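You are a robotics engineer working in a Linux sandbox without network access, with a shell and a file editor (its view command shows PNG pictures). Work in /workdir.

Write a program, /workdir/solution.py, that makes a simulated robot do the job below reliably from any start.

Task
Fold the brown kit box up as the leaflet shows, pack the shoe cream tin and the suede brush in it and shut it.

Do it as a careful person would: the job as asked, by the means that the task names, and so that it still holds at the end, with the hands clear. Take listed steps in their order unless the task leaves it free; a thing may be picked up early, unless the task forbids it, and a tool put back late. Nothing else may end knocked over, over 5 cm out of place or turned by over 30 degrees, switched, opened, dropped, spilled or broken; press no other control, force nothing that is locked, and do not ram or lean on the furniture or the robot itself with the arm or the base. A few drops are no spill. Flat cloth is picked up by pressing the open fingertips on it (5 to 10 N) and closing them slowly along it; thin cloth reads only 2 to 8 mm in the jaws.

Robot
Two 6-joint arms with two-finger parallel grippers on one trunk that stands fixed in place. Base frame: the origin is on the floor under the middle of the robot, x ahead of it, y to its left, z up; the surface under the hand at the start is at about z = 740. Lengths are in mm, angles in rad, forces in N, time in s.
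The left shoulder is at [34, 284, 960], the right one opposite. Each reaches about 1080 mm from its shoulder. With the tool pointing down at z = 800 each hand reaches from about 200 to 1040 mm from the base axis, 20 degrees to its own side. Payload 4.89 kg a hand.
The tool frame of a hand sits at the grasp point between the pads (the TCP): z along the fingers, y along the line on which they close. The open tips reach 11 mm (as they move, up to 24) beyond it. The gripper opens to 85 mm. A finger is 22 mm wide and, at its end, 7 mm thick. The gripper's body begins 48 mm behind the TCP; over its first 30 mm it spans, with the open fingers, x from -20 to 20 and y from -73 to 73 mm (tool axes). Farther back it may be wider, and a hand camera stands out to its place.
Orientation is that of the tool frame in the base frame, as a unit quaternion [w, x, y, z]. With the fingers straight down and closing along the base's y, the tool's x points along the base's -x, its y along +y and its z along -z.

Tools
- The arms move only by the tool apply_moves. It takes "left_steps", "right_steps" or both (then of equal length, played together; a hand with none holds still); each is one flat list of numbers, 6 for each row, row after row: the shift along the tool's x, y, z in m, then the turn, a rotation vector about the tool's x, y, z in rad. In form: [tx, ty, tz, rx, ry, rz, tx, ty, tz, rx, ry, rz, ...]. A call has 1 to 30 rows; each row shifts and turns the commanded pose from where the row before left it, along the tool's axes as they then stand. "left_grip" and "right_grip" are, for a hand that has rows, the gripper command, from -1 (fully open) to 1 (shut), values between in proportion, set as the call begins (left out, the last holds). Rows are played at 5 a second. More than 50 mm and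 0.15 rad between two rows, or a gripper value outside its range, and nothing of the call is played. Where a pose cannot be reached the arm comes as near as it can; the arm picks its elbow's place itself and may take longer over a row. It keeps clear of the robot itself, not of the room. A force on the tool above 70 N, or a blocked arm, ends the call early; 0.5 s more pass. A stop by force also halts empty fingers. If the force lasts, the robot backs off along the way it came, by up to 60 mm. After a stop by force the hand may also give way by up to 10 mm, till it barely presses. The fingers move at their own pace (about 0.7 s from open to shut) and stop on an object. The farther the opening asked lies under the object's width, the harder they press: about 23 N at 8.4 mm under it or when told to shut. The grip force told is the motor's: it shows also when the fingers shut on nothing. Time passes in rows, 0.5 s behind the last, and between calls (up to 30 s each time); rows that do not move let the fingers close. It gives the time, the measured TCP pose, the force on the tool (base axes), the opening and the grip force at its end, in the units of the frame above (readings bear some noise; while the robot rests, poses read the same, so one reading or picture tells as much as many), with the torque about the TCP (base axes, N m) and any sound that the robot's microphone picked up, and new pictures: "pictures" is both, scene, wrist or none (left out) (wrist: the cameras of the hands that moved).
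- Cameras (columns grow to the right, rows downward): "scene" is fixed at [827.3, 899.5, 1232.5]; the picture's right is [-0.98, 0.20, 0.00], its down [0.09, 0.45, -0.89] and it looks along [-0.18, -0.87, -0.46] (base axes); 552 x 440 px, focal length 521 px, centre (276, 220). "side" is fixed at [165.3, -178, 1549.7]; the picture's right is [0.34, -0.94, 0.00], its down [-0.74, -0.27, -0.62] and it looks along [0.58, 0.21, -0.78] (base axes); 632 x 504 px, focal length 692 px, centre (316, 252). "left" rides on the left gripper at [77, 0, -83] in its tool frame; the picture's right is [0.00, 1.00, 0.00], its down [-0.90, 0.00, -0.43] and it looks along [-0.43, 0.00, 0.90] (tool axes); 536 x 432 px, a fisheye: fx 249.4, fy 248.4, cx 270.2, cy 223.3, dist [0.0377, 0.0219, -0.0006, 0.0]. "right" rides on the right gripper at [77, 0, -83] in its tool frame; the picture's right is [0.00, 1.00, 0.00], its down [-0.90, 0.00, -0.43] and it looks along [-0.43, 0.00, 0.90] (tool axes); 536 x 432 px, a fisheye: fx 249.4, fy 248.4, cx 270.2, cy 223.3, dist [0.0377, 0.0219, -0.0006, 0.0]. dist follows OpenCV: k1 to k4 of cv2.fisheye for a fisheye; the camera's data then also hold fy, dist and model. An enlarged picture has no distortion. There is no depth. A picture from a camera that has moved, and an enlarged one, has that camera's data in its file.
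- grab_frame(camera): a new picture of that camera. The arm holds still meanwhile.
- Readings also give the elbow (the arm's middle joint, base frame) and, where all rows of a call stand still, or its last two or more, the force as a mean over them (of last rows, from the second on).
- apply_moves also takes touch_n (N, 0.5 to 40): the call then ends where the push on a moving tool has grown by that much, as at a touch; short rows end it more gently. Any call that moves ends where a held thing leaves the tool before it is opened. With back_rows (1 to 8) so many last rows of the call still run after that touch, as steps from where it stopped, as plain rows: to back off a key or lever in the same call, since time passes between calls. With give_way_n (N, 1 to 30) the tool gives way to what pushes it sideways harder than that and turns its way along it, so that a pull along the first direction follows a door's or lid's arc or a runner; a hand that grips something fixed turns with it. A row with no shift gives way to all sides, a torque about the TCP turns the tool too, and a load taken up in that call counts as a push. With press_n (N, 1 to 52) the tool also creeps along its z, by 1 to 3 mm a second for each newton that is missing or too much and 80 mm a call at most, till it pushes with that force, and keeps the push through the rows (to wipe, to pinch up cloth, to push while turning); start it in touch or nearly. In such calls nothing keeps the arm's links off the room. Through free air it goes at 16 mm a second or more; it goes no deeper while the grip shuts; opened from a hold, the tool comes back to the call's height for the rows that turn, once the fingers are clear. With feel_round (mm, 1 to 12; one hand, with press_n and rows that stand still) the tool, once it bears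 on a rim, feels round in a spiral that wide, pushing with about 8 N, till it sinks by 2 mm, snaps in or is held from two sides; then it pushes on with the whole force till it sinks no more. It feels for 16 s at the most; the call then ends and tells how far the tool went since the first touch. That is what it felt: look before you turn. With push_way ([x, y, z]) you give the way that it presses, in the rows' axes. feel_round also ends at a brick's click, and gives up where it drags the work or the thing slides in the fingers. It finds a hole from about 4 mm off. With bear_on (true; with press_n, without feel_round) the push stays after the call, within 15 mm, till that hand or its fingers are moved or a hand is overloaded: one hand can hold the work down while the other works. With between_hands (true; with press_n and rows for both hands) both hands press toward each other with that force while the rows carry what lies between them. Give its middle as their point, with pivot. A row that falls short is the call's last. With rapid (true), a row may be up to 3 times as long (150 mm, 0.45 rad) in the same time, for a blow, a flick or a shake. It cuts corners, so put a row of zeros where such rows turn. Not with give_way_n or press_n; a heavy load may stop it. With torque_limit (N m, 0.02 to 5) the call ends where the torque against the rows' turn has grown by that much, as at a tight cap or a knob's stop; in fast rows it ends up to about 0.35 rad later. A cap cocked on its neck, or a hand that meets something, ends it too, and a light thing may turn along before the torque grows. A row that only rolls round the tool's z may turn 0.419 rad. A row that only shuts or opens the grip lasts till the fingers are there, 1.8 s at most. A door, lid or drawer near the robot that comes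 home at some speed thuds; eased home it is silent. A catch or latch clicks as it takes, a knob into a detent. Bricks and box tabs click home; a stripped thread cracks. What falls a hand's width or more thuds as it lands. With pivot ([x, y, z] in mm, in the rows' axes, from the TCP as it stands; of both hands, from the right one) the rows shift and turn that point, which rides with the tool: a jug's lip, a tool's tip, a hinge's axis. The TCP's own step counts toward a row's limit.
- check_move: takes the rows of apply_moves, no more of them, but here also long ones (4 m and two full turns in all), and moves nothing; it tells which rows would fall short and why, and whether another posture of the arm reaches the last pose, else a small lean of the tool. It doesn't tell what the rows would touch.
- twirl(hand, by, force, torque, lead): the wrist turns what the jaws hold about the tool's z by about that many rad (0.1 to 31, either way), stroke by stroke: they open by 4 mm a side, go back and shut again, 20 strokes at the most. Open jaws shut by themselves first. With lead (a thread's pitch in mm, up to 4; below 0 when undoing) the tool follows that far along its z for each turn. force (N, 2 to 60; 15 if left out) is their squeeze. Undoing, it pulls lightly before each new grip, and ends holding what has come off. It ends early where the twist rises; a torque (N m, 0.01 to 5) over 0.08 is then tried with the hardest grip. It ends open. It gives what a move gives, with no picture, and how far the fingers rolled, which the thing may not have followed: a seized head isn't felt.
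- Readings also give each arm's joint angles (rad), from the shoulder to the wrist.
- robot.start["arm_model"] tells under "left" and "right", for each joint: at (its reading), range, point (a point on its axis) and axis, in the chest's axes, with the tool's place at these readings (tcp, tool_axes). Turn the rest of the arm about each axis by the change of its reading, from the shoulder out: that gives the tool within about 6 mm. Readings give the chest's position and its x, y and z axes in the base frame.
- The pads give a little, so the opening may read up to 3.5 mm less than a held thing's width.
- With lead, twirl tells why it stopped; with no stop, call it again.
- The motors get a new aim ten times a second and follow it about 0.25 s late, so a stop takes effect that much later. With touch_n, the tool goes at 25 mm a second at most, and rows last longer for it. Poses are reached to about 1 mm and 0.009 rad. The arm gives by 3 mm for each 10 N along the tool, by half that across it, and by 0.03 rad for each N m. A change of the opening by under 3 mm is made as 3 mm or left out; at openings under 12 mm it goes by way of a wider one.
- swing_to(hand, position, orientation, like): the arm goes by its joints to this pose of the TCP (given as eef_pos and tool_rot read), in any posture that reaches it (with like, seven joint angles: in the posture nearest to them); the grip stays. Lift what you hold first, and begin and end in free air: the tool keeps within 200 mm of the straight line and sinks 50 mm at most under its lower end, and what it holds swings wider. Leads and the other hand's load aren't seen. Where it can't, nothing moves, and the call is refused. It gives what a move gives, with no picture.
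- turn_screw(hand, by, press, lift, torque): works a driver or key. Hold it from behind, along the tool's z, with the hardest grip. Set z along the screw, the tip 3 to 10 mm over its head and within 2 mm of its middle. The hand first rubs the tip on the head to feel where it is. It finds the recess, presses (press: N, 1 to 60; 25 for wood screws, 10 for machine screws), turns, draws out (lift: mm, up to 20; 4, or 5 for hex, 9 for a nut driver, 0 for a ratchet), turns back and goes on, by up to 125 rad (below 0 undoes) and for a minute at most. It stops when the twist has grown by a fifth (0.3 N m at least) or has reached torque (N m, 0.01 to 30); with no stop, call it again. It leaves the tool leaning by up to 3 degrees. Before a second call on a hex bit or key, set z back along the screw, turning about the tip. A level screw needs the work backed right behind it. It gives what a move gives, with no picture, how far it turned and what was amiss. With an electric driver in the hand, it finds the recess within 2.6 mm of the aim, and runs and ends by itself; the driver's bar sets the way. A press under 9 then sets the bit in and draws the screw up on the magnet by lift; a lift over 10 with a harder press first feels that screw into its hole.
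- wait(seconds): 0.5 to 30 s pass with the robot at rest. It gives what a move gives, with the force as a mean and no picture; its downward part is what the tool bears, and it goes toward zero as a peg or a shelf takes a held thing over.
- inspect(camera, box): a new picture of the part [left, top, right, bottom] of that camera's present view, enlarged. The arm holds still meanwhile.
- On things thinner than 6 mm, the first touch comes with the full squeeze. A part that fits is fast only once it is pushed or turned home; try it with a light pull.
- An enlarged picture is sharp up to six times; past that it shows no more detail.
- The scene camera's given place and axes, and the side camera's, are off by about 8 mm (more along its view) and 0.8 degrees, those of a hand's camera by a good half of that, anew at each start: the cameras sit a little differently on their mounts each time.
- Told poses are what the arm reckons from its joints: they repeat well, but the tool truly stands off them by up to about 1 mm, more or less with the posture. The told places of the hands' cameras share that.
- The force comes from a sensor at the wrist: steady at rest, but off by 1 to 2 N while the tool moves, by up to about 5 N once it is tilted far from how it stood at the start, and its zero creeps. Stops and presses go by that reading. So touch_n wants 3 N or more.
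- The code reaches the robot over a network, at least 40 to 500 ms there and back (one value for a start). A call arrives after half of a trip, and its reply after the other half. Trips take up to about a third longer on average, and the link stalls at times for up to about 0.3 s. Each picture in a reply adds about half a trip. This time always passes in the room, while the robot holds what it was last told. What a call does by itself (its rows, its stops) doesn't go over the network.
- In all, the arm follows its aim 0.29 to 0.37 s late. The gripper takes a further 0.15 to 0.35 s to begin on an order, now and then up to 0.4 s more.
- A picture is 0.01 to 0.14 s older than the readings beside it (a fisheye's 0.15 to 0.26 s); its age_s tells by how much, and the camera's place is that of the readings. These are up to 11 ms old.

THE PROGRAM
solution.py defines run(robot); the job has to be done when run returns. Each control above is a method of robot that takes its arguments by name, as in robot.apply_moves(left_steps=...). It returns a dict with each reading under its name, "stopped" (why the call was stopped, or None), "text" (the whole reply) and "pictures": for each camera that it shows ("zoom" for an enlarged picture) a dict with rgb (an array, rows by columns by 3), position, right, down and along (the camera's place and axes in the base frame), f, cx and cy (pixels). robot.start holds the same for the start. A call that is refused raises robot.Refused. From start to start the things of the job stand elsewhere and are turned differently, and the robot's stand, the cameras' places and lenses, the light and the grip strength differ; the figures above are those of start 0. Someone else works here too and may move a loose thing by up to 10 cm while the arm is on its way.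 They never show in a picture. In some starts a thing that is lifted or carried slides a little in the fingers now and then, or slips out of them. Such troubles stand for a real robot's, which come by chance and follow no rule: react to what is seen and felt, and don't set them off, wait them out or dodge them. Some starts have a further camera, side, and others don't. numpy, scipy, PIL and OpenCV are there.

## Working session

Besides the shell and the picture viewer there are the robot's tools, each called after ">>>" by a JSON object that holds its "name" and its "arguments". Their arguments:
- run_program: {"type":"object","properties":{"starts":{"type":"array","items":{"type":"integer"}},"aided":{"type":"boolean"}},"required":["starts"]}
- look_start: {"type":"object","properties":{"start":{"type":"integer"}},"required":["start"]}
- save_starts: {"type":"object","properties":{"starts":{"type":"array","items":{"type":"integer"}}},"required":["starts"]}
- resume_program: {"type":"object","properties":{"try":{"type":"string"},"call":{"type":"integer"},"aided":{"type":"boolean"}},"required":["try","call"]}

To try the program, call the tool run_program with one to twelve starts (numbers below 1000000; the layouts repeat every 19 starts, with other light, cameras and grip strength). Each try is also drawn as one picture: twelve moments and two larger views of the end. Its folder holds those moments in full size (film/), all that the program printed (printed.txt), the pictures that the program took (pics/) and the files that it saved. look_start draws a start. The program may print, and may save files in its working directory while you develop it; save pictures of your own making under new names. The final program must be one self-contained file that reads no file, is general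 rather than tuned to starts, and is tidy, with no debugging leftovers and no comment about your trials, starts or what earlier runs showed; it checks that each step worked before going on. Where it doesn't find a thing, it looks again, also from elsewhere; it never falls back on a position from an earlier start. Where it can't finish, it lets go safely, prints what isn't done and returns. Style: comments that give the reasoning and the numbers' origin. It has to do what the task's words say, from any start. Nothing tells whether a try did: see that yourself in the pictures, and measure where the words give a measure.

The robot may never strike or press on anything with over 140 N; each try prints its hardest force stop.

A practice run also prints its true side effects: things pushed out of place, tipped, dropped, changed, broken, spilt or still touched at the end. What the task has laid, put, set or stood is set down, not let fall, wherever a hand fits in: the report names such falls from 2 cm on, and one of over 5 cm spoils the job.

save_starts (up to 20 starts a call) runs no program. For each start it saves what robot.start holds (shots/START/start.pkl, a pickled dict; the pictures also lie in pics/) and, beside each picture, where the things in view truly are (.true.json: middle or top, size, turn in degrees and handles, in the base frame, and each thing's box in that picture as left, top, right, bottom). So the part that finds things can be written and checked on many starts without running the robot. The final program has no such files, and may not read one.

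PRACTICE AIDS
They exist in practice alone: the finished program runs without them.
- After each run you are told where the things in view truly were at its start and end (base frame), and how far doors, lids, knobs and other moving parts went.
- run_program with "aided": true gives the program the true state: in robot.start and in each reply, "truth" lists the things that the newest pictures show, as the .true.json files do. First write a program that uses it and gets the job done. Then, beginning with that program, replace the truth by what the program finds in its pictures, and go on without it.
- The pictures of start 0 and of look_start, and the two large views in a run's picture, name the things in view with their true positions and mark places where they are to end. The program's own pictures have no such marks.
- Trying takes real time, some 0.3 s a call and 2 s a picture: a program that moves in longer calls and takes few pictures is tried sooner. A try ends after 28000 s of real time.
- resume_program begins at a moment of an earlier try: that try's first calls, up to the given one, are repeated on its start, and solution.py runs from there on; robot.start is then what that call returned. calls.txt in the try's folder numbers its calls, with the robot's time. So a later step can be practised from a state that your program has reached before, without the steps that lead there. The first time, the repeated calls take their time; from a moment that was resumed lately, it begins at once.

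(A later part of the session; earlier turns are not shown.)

```bash
cd /workdir && ls && wc -l src/*.py
```

```text
bak
dev
pics
runs
shots
solution.py
src
start0
tmp
   337 src/p1.py
   324 src/p2.py
   313 src/p3.py
   151 src/p4.py
   698 src/p5.py
  1823 src/sol.py
  3646 total
```

```bash
cd /workdir && cat src/p1.py src/p3.py
```

```text
"""Folds the brown kit box as its leaflet shows, packs the suede brush and the shoe cream tin, and shuts it.

The leaflet's order is: sides up, the four ears in, front wall up, inner wall rolled over till its tabs click, back
wall up, lid wings and tuck flap in, lid shut. At each crease one hand (the holder) keeps the card on the table while
the other (the worker) bends it with its shut fingers. Each step is planned for the place where the box is seen to
lie, is checked by pictures, force or sound, and is done again if it has not worked.

The methods rest on these measured properties of the card:
- A crease is a spring up to about 16 degrees (0.26 N m) and yields beyond. Let go, it keeps about 0.6 of its largest
  angle less 14 degrees, so a panel has to be bent well past the place where it is to stay.
- Friction is about 0.5 between finger and card, and about 0.4 between card and table.

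Lengths are in mm, angles in degrees and forces in N. A pose is a 4 x 4 matrix. The box's frame has its origin on the
table under the middle of the base, -y toward the front wall and +y toward the lid.
"""
import itertools
from collections import namedtuple

import cv2
import numpy as np
from scipy.ndimage import map_coordinates
from scipy.spatial import cKDTree
from scipy.spatial.transform import Rotation

X, Y, UP = np.eye(3)
HANDS = ('left', 'right')
OTHER = {'left': 'right', 'right': 'left'}


class Failed(Exception):
    """A step cannot go on as it was planned."""


# ---------------------------------------------------------------------------------------------------------- poses

def sin(angle):
    return np.sin(np.radians(angle))


def cos(angle):
    return np.cos(np.radians(angle))


def heading(angle):
    return np.array([cos(angle), sin(angle), 0.])


def unit(vector):
    return np.asarray(vector, float) / np.linalg.norm(vector)


def rot(axis, angle):
    return Rotation.from_rotvec(unit(axis) * np.radians(angle)).as_matrix()


def pose(R=np.eye(3), position=(0, 0, 0)):
    T = np.eye(4)
    T[:3, :3], T[:3, 3] = R, position
    return T


def flat_pose(x, y, z, yaw):
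    return pose(rot(UP, yaw), [x, y, z])


def yaw_of(T):
    return np.degrees(np.arctan2(T[1, 0], T[0, 0]))


def inv(T):
    return pose(T[:3, :3].T, -T[:3, :3].T @ T[:3, 3])


def apply(T, points):
    return np.asarray(points, float) @ T[:3, :3].T + T[:3, 3]


def shifted(T, shift):
    return pose(T[:3, :3], T[:3, 3] + shift)


def distance(A, B):
    return np.linalg.norm((A - B)[:3, 3])


def axes(z, x):
    """The rotation with this z axis whose x axis lies nearest to the given one."""
    z = unit(z)
    x = unit(x - np.dot(x, z) * z)
    return np.column_stack([x, np.cross(z, x), z])


def upright(camera, toward=X, lean=0):
    """Fingers down, the hand's camera on the given side, and the wrist leaning toward another."""
    return axes(-(UP * cos(lean) + toward * sin(lean)), camera)


def step_between(A, B):
    """The shift and the rotation vector that lead from A to B, in the axes of A."""
    D = inv(A) @ B
    return D[:3, 3], Rotation.from_matrix(D[:3, :3]).as_rotvec()


# ----------------------------------------------------------------------------------------- the box and the things
# Sizes are measured on the flat blank; they are the same wherever it lies.

CARD = 2.7          # thickness; the hinges run at half of it
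WALL_TOP = 53.7     # height of the folded front wall and of the shut lid
FRONT_REACH = 105.8  # from the base's front hinge to the free edge of the flat inner wall
SIDES = {'left': -1, 'right': 1}
THINGS = {'suede brush': (85, 30, 24), 'shoe cream tin': (54, 54, 21)}  # length, width, height

Panel = namedtuple('Panel', 'parent hinge out outline')  # "out" points from the hinge to the free edge


def mirrored(half):
    return half + [(-x, y) for x, y in reversed(half)]


def blank_panels():
    """The panels of the flat blank, each after the one that it hangs on."""
    inner_wall = [(93, -139.3), (90.5, -187.5), (72, -187.5), (67, -191), (39, -191), (33, -187.5)]
    side = [(96.5, -78.2), (147.7, -78.2), (147.7, 78.2), (96.5, 78.2)]
    wing = [(92, 140), (102, 142), (110, 147), (118, 155), (125, 167), (135, 191), (135, 264), (92, 279)]
    ear = [(99, 78.2), (145.3, 78.2), (145.3, 118), (136, 137), (99, 137)]
    panels = {
        'base': Panel(None, (0, 0), X, mirrored([(96.5, -81.7), (96.5, 81.7)])),
        'front wall': Panel('base', (0, -81.7), -Y, mirrored([(95, -81.7), (95, -132.7)])),
        'wall top': Panel('front wall', (0, -132.7), -Y, mirrored([(93, -132.7), (93, -139.3)])),
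        'inner wall': Panel('wall top', (0, -139.3), -Y, mirrored(inner_wall)),
        'back wall': Panel('base', (0, 81.7), Y, mirrored([(96, 81.7), (96, 132.7)])),
        'lid': Panel('back wall', (0, 132.7), Y, mirrored([(92, 132.7), (92, 285.8)])),
        'lid flap': Panel('lid', (0, 285.8), Y, mirrored([(87, 285.8), (87, 288), (74.5, 329)])),
    }
    for name, sx in SIDES.items():
        panels[f'{name} side'] = Panel('base', (96.5 * sx, 0), sx * X, [(x * sx, y) for x, y in side])
        panels[f'{name} lid wing'] = Panel('lid', (92 * sx, 215), sx * X, [(x * sx, y) for x, y in wing])
        for end, sy in (('front', -1), ('back', 1)):
            outline = [(x * sx, y * sy) for x, y in ear]
            panels[f'{name} {end} ear'] = Panel(f'{name} side', (122 * sx, 78.2 * sy), sy * Y, outline)
    return panels


def along_outline(outline, pitch):
    corners = np.array(outline, float)
    return np.vstack([np.linspace(a, b, int(np.linalg.norm(b - a) / pitch) + 1, endpoint=False)
                      for a, b in zip(corners, np.roll(corners, -1, 0))])


def face_points(outline):
    """Points on a panel, closer together than a finger is wide."""
    corners = np.array(outline, np.float32)
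    (x0, y0), (x1, y1) = corners.min(0), corners.max(0)
    inner = [(x, y) for x in np.arange(x0, x1, 14.) for y in np.arange(y0, y1, 14.)
             if cv2.pointPolygonTest(corners, (float(x), float(y)), False) > 0]
    points = np.vstack([along_outline(outline, 8), np.reshape(inner, (-1, 2))])
    return np.column_stack([points, np.full(len(points), CARD / 2)])


def rim_points(outline):
    """A panel's outline on its lower and on its upper face."""
    return np.array([[[*point, z] for point in along_outline(outline, 7)] for z in (0, CARD)])


PANELS = blank_panels()
FACE = {name: face_points(panel.outline) for name, panel in PANELS.items()}
RIM = {name: rim_points(panel.outline) for name, panel in PANELS.items()}
EARS = [name for name in PANELS if name.endswith('ear')]
TRAY = [name for name in PANELS if 'lid' not in name and name not in ('base', 'back wall')]


def panel_frames(angles, root='base'):
    """How each panel has moved from its place in the blank. The root is the panel that lies on the table."""
    frames = {'base': np.eye(4)}
    for name, panel in PANELS.items():
        if panel.parent:
            R, hinge = rot(np.cross(panel.out, UP), angles.get(name, 0)), np.array([*panel.hinge, CARD / 2])
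            frames[name] = frames[panel.parent] @ pose(R, hinge - R @ hinge)
    back = inv(frames[root])
    return {name: back @ T for name, T in frames.items()}


def rims(box, angles, root='base'):
    frames = panel_frames(angles, root)
    return [apply(box @ frames[name], RIM[name]) for name in PANELS]


def swung(radius, angle):
    """How far out from its hinge, and how high, a point on the outer face of a raised panel lies."""
    return radius * cos(angle) + CARD / 2 * sin(angle), CARD / 2 + radius * sin(angle) - CARD / 2 * cos(angle)


def is_round(name):
    return THINGS[name][0] == THINGS[name][1]


def thing_rim(name, T, more=0):
    """The lower and upper outline of a thing, grown by a margin."""
    length, width, height = THINGS[name]
    a, b = length / 2 + more, width / 2 + more
    if is_round(name):
        ring = np.array([heading(angle) * a for angle in range(0, 360, 20)])
    else:
        ring = np.array([(a, b, 0), (-a, b, 0), (-a, -b, 0), (a, -b, 0)])
    return apply(T, [ring, ring + UP * height])


def over_tray(box, points, less=0):
    """Whether points lie over the tray's floor, which spans 186 x 150 mm between the folded walls."""
    return (abs(apply(inv(box), points)[..., :2] - (0, 3)) < (93 - less, 75 - less)).all(-1)


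def leaflet_rim(leaflet, more=0):
    """The leaflet is an A3 sheet on a stand that leans back by 27 degrees; its pose is that of its lower edge."""
    x, low, high = 210 + more, -more, 297 + more
    across, up = along_outline([(-x, low), (x, low), (x, high), (-x, high)], 20).T
    return apply(leaflet, [np.column_stack([across, up * sin(27), up * cos(27)])] * 2)


# ------------------------------------------------------------------------------------------------------- the arms

TIP = 24            # the shut fingertips reach this far beyond the TCP
HALF_WIDE = 11      # half of their width, along the tool's x
HALF_THICK = 5.7    # half of their joint thickness, along the tool's y
FINGERTIP_BALLS = 2  # the first rows of hand_balls; they are meant to touch the card


def tip_length(opening):
    """The fingers swing on links of 57 mm, so their tips draw back from 24 to 11 mm as they open."""
    return TIP - 0.92 * (56.9 - np.sqrt(57.15 ** 2 - (opening / 2 - 5) ** 2))


def finger(R, place, point=(0, 0, TIP)):
    """The pose of the TCP that puts a point of the fingertips (tool axes) at the given place."""
    return pose(R, np.asarray(place, float) - R @ point)


def lowest(R):
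    """The lowest corner of the shut fingertips; along a level edge, its middle."""
    return np.array([*-np.sign(R[2, :2].round(2)) * (HALF_WIDE, HALF_THICK), TIP])


def front_edge(R, opening=0):
    """The middle of the fingertips' narrow side that faces the box's +y."""
    return HALF_WIDE * np.sign(R[1, 0]), 0, tip_length(opening)


def hand_balls(opening):
    """Balls (x, y, z, radius; tool axes) that fill the hand's measured outline."""
    half, knuckle = opening / 2, 44 + opening * 0.1
    pairs = [(half + 2, 12 - opening * 0.15, 12), (half + 4, -8 - opening * 0.1, 13), (half * 0.8 + 14, -35, 21),
             (knuckle, -66, 23), (knuckle - 5, -88, 22)]
    body = [(0, 0, -80, 30), (0, 0, -125, 42), (-38, 0, -100, 27)]
    camera = [(81, 0, -96, 22), (55, 0, -112, 12)]
    wrist = [(0, 0, -165, 44), (0, 0, -205, 44), (0, 0, -242, 50), (0, 0, -275, 46)]
    return np.array([(0, side * y, z, r) for y, z, r in pairs for side in (1, -1)] + body + camera + wrist, float)


def gap(A, B):
    """The least distance between two sets of balls."""
    return (np.linalg.norm(A[:, None, :3] - B[None, :, :3], axis=2) - A[:, None, 3] - B[None, :, 3]).min()


Posture = namedtuple('Posture', 'wrist bend forearm elbow across roll reach')


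class Arm:
    """One arm with its elbow up. The robot does not keep its hands off each other or off the room, so this does.

    The lengths come from robot.start["arm_model"]: upper arm 425, forearm 392, wrist offsets 134, 127 and 100,
    and 242 from the wrist to the TCP. The last joint turns by 175 degrees either way.
    """

    def __init__(self, side):
        self.side = side
        self.shoulder = np.array([60, 420. * side, 960])

    def solve(self, T):
        """The joints' places, the last joint's angle (roll) and the way left till the arm is stretched or folded."""
        wrist = T[:3, 3] - 242 * T[:3, 2]
        x, y, _ = wrist - self.shoulder
        ahead = heading(np.degrees(np.arctan2(y, x) + self.side * np.arcsin(min(1, 134 / np.hypot(x, y)))))
        left = np.cross(UP, ahead)
        across = -self.side * left
        link = unit(np.cross(T[:3, 2], left))
        bend = wrist - 100 * link
        forearm = bend - 127 * across
        out, up = (forearm - self.shoulder) @ ahead, (forearm - self.shoulder)[2]
        span = np.hypot(out, up)
        chord = np.clip(span, 40, 816)
        lift = np.arctan2(up, out) + np.arccos((425 ** 2 + chord ** 2 - 392 ** 2) / (2 * 425 * chord))
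        elbow = self.shoulder + 425 * (np.cos(lift) * ahead + np.sin(lift) * UP)
        roll = np.degrees(np.arctan2(link @ T[:3, 1], -link @ T[:3, 0]))
        return Posture(wrist, bend, forearm, elbow, across, roll, min(817 - span, span - 200))

    def spare(self, T):
        """The margin to the joints' limits; a degree of roll counts as 2 mm."""
        posture = self.solve(T)
        return min(2 * (172 - abs(posture.roll)), posture.reach - 4)

    def within_reach(self, T, margin):
        """The pose, drawn toward the middle of the arm's range as far as need be."""
        for _ in range(200):
            posture = self.solve(T)
            if posture.reach > margin:
                break
            away = (posture.wrist - self.shoulder) * [1, 1, 0]
            T = shifted(T, unit(away) * 3 * np.sign(500 - np.linalg.norm(away)))
        return T

    def balls(self, T, opening):
        """Balls that fill the hand and the arm, in the base frame."""
        def link(a, b, radius, count):
            return np.column_stack([np.linspace(a, b, count), np.full(count, radius)])

        wrist, bend, forearm, elbow, across, *_ = self.solve(T)
        hand = hand_balls(opening)
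        hand[:, :3] = apply(T, hand[:, :3])
        return np.vstack([hand, link(wrist, bend + (bend - wrist) / 4, 46, 4), link(bend, forearm - across * 20, 48, 4),
                          link(forearm, elbow, 48, 8), link(elbow + across * 131, self.shoulder + across * 138, 65, 7)])

    def blend(self, A, B):
        """Poses on the straight way from A to B. The last joint turns evenly, so it never meets its stop."""
        first, last = self.solve(A).roll, self.solve(B).roll
        turn = max(abs(last - first), np.degrees(np.linalg.norm(step_between(A, B)[1])))
        count = int(max(distance(A, B) / 30, turn / 7.5)) + 1
        path = []
        for part in np.arange(1, count) / count:
            T = A + (B - A) * part
            T[:3, :3] = axes(T[:3, 2], X)
            path.append(T @ pose(rot(UP, first + (last - first) * part - self.solve(T).roll)))
        return path + [B]


ARM = {hand: Arm(1 if hand == 'left' else -1) for hand in HANDS}


# --------------------------------------------------------------------------------------------------------- moving

# One way for a hand to do its part of a step: the poses that it passes (box frame), the card in its way at each,
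# what the step needs to carry it out, and the thing that it is after, which is then no obstacle.
Option = namedtuple('Option', 'cost hand poses opening clouds payload wanted', defaults=[None])
Rated = namedtuple('Rated', 'room cost hand balls payload')
NO_WAY = (-99, None)
AMPLE = 22  # room beyond this is worth no lean of the hand


def rows_for(start, path, mm):
    """The rows of apply_moves along a path, none longer than so many mm or than 0.14 rad."""
    rows = []
    for goal in path:
        shift, turn = step_between(start, goal)
        count = int(max(np.linalg.norm(shift) / mm, np.linalg.norm(turn) / 0.14)) + 1
        poses = [start @ pose(Rotation.from_rotvec(turn * part).as_matrix(), shift * part)
                 for part in np.linspace(0, 1, count + 1)]
        for A, B in zip(poses, poses[1:]):
            shift, turn = step_between(A, B)
            rows.append([*shift / 1000, *turn])
        start = goal
    return rows


def flat_list(rows):
    return [float(value) for row in rows for value in row]


def still(count):
    return [[0] * 6] * count


class Hands:
    """Moves the hands, and keeps them off each other and off all that is known of the room."""

    def __init__(self, robot):
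        self.robot = robot
        self.readings = dict(robot.start)
        self.heard = ''
        self.aim = {hand: self.at(hand) for hand in HANDS}  # the commanded poses
        self.opening = {hand: self.width(hand) for hand in HANDS}  # the commanded openings
        self.zero = {hand: np.zeros(3) for hand in HANDS}
        self.load = dict.fromkeys(HANDS)  # the thing that each hand carries
        self.table, self.table_edges = 740., []  # the stated height, till it is measured
        self.box, self.angles, self.root = None, {}, 'base'
        self.leaflet = None
        self.things, self.last_seen = {}, {}

    def call(self, control, **arguments):
        reply = getattr(self.robot, control)(**arguments)
        self.readings.update(reply)
        self.heard += ' '.join(line for line in reply['text'].split('\n') if line.startswith('heard'))
        return reply

    def at(self, hand):
        w, x, y, z = self.readings[hand + '_tool_rot']
        return pose(Rotation.from_quat([x, y, z, w]).as_matrix(), self.readings[hand + '_eef_pos'])

    def beyond(self, hand, T):
        """How far the hand stands from a pose, in the box's frame."""
        return (inv(self.box) @ self.at(hand) - T)[:3, 3]

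    def force(self, hand):
        """The force on the hand since it last settled, in the box's axes."""
        return self.box[:3, :3].T @ (np.array(self.readings[hand + '_ft_force']) - self.zero[hand])

    def width(self, hand):
        return self.readings[hand + '_gripper_width']

    def settle(self, hand):
        """In free air: takes the measured pose as the commanded one, and the force as zero."""
        self.aim[hand] = self.at(hand)
        self.zero[hand] = np.array(self.readings[hand + '_ft_force'])

    def move(self, hand, path, mm=45, rest=1, opening=None, **options):
        """Moves through poses of the base frame at so many mm a row, then rests for some rows.

        Returns the reason for a stop at a touch, or for one where card sprang out of the jaws. Other stops fail.
        """
        path = path if isinstance(path, list) else [path]
        rows = rows_for(self.aim[hand], path, mm) + still(rest)
        if opening is not None:
            self.opening[hand] = opening
            options[hand + '_grip'] = float(1 - opening / 42.5)
        for first in range(0, len(rows), 30):
            why = self.call('apply_moves', **{hand + '_steps': flat_list(rows[first:first + 30])}, **options)['stopped']
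            if why:
                self.aim[hand] = self.at(hand)
            emptied = 'held thing' in (why or '')
            if self.load[hand] and (emptied or self.width(hand) < 12):
                name, self.load[hand] = self.load[hand], None
                self.last_seen[name] = self.at(hand)[:3, 3]
                raise Failed(f'the {name} has slipped out of the jaws')
            if why and not emptied and 'touch_n' not in options:
                raise Failed(f'the {hand} hand was {why}')
            if why:
                return why
        self.aim[hand] = self.at(hand) if 'press_n' in options else path[-1]
        return None

    def go(self, hand, path, **options):
        """Like move, in the box's frame."""
        return self.move(hand, [self.box @ T for T in (path if isinstance(path, list) else [path])], **options)

    def nudge(self, goals):
        """Shifts both hands at once by a few mm, to poses in the box's frame."""
        steps = {}
        for hand, T in goals.items():
            shift = step_between(self.aim[hand], self.box @ T)[0] / 1000
            steps[hand + '_steps'] = flat_list([[*shift / 3, 0, 0, 0]] * 3 + still(3))
            self.aim[hand] = self.box @ T
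        why = self.call('apply_moves', **steps)['stopped']
        if why:
            raise Failed(f'a hand was {why}')

    def grip(self, hand, opening):
        self.move(hand, self.aim[hand], rest=4, opening=opening)

    def release(self, hand, opening):
        """Opens while easing upward: fingers that are pressed on the table jam as they open."""
        self.aim[hand] = self.at(hand)
        self.move(hand, shifted(self.aim[hand], UP * 3), rest=3, opening=opening)

    def rise(self, mm):
        count = int(mm / 40) + 1
        rows = {hand: [[*self.at(hand)[2, :3] * mm / count / 1000, 0, 0, 0]] * count + still(2) for hand in HANDS}
        self.call('apply_moves', **{hand + '_steps': flat_list(rows[hand]) for hand in HANDS})
        for hand in HANDS:
            self.settle(hand)

    def rise_to(self, height):
        self.rise(max(1, *(self.table + height - self.at(hand)[2, 3] for hand in HANDS)))

    def cloud(self, angles=(), without=(), root=None):
        """The card as an obstacle, in the box's frame."""
        frames = panel_frames({**self.angles, **dict(angles)}, root or self.root)
        return cKDTree(np.vstack([apply(frames[name], FACE[name]) for name in PANELS if name not in without]))

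    def off_leaflet(self, points):
        """The distance from the wedge that the leaflet and its stand fill: 440 wide, 193 deep and 265 high."""
        x, y, z = np.moveaxis(apply(inv(self.leaflet), points), -1, 0)
        out = np.stack([abs(x) - 220, z * sin(27) - y * cos(27), z - 265, y - 193], -1)
        return np.where(out.max(-1) > 0, np.linalg.norm(np.maximum(out, 0), axis=-1), out.max(-1))

    def off_things(self, points, wanted=None):
        """The distance from the brush and the tin, each taken as a bar with round ends."""
        least = np.full(points.shape[:-1], 999.)
        for name, T in self.things.items():
            if name != wanted:
                length, width, height = THINGS[name]
                straight = 0 if is_round(name) else (length - width) / 2 + 3
                x, y, z = np.moveaxis(apply(inv(T), points), -1, 0)
                beside = np.maximum(np.hypot(np.maximum(abs(x) - straight, 0), y) - width / 2, 0)
                least = np.minimum(least, np.hypot(beside, np.maximum(z - height, 0)))
        return least

    def on_table(self, points):
        """How far inside the table's edges points lie."""
        return np.min([out - points @ heading(yaw) for yaw, out in self.table_edges], 0)

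    def room(self, hand, T, opening, cloud, at_work=False, wanted=None):
        """The arm's balls, and its margins to the joints' limits, the leaflet, the things, the card and the table.

        At work the fingertips touch card and table, and the rest of the hand may come 12 mm nearer than on the way.
        """
        balls = ARM[hand].balls(T, opening)
        if self.load[hand]:
            length, width, _ = THINGS[self.load[hand]]
            ends = apply(T, [(side * (length - width) / 2, 0, 10) for side in (-1, 1)])
            balls = np.vstack([balls, np.column_stack([ends, [width / 2 + 3] * 2])])
        free, nearer = (balls[FINGERTIP_BALLS:], 12) if at_work else (balls, 0)
        leaflet = card = 99
        if self.leaflet is not None:
            leaflet = (self.off_leaflet(balls[:, :3]) - balls[:, 3]).min()
        if cloud is not None:
            card = (cloud.query(apply(inv(self.box), free[:, :3]))[0] - free[:, 3]).min()
        things = (self.off_things(balls[:, :3], wanted) - balls[:, 3]).min()
        table = (free[:, 2] - free[:, 3]).min() - self.table
        return balls, [ARM[hand].spare(T), leaflet, things + nearer, card + nearer, table + nearer]

    def rate(self, options):
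        """The options that are in reach, the best first."""
        rated = []
        for cost, hand, poses, opening, clouds, payload, wanted in options:
            poses = [self.box @ T for T in poses]
            if any(ARM[hand].spare(T) < -4 for T in poses):
                continue
            rolls = [ARM[hand].solve(T).roll for T in poses]
            if (abs(np.diff(rolls)) > 180).any():  # the last joint would have to pass its stop
                continue
            stages = zip(range(max(len(poses), len(clouds))), itertools.cycle(poses), itertools.cycle(clouds))
            balls, margins = zip(*(self.room(hand, T, opening, cloud, True, wanted) for _, T, cloud in stages))
            rated.append(Rated(min(AMPLE, np.min(margins)), cost + 0.01 * abs(rolls[0]), hand, balls, payload))
        return sorted(rated, key=lambda option: option.cost - option.room)

    def choose(self, workers, holders=None):
        """The room and the payload of the best option, or of the best pair for two hands."""
        workers = self.rate(workers)
        if not workers:
            return NO_WAY
        if holders is None:
            return workers[0].room, workers[0].payload
        holders, score, best = self.rate(holders), -np.inf, NO_WAY
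        for a in workers:
            for b in holders:
                cost = a.cost + b.cost
                if b.room - cost <= score:
                    break
                if a.hand != b.hand and a.room - cost > score:
                    room = min(a.room, b.room, *(gap(p, q) for p in a.balls for q in b.balls))
                    if room - cost > score:
                        score, best = room - cost, (room, (a.payload, b.payload))
        return best

    def best(self, ways):
        """Ways come in the order of preference; the first with 15 mm of room is good enough."""
        found = NO_WAY
        for way in ways:
            found = best_of([found, self.choose(*way)])
            if found[0] > 15:
                break
        return found

    def plan(self, ways):
        room, payload = self.best(ways)
        if room < 0:
            raise Failed('there is no room for the hands')
        return payload

    def home(self, hand):
        """Out of the other hand's way, above the leaflet, and with the camera looking at the table."""
        return pose(upright(-X), [400, 400 * ARM[hand].side, self.table + 330])

    def detours(self, hand, start, goal):
        """Poses to pass on the way: first plainly up, across and down, then by way of home, then at random."""
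        def raised(T, height, back):
            inward = unit((ARM[hand].shoulder - T[:3, 3]) * [1, 1, 0])
            return shifted(T, UP * max(0, self.table + height - T[2, 3]) + back * inward)

        for height, first, last in itertools.product((110, 170, 240, 320), (0, 40), (0, 40)):
            yield [raised(start, height, first), raised(goal, height, last)]
        for height, back in itertools.product((130, 220, 320), (0, 40)):
            yield [raised(start, height, back), self.home(hand), raised(goal, height, back)]
        random = np.random.default_rng(0)
        for _ in range(60):
            yield [shifted(T, random.normal(0, 45, 3) + 130 * (UP * random.random() - T[:3, 2] * random.random()))
                   for T in (start, goal)]

    def route(self, hand, goal, opening, other_pose):
        """A free path to the goal while the other hand stands at the given pose, or None."""
        start, cloud = self.at(hand), None if self.box is None else self.cloud()
        other = ARM[OTHER[hand]].balls(other_pose, self.opening[OTHER[hand]])

        def margins(T):
            balls, room = self.room(hand, T, opening, cloud)
            return np.array(room + [gap(balls, other)])

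        def is_free(T):
            # The ends may be tighter than the rest of the way, which has to widen by a tenth of its distance.
            near_ends = [room - 3 + 0.1 * distance(T, end) for room, end in ends]
            return (margins(T) >= np.min([[2, 25, 15, 15, 15, 25], *near_ends], 0)).all()

        ends = [(margins(T), T) for T in (start, goal)]
        if ends[1][0][-1] < 0:
            return None
        for via in self.detours(hand, start, goal):
            path = [T for A, B in zip([start] + via, via + [goal]) for T in ARM[hand].blend(A, B)]
            if all(map(is_free, path)):
                return path
        return None

    def follow(self, hand, path, opening=None):
        self.settle(hand)
        self.move(hand, path, rest=2, opening=opening)
        self.settle(hand)
        if distance(self.at(hand), path[-1]) > 10:
            raise Failed(f'the {hand} hand fell short')

    def travel(self, goals, openings=()):
        """Takes one hand or both to their goals, in an order that leaves each a free way; one may wait at home."""
        goals, openings = {hand: ARM[hand].within_reach(T, 5) for hand, T in goals.items()}, dict(openings)
        widest = {hand: max(self.opening[hand], openings.get(hand, 0)) for hand in HANDS}
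        for parked in (None, *(hand for hand in HANDS if [hand] != list(goals))):
            if parked:
                path = self.route(parked, self.home(parked), widest[parked], self.at(OTHER[parked]))
                if path is None:
                    continue
                self.follow(parked, path)
            for order in itertools.permutations(goals):
                paths, stands = {}, {hand: self.at(hand) for hand in HANDS}
                for hand in order:
                    paths[hand] = self.route(hand, goals[hand], widest[hand], stands[OTHER[hand]])
                    stands[hand] = goals[hand]
                    if paths[hand] is None:
                        break
                else:
                    for hand in order:
                        self.follow(hand, paths[hand], openings.get(hand))
                    return
        raise Failed('there is no free way for the hands')

    def presses(self, points, clouds, leans=(0, 15, 27, 38), height=CARD):
        """Options for shut fingers to press on points of the box, where the table bears these."""
        for hand, point, lean in itertools.product(HANDS, points, leans):
            if self.on_table(apply(self.box, [*point, 0])) < 15:
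                continue
            for toward, camera in itertools.product(range(0, 360, 45) if lean else [0], range(0, 360, 45)):
                R = upright(heading(camera), heading(toward), lean)
                stand = finger(R, [*point, height], lowest(R))
                yield Option(lean * 0.2, hand, [stand], 0, clouds, (hand, stand))
```

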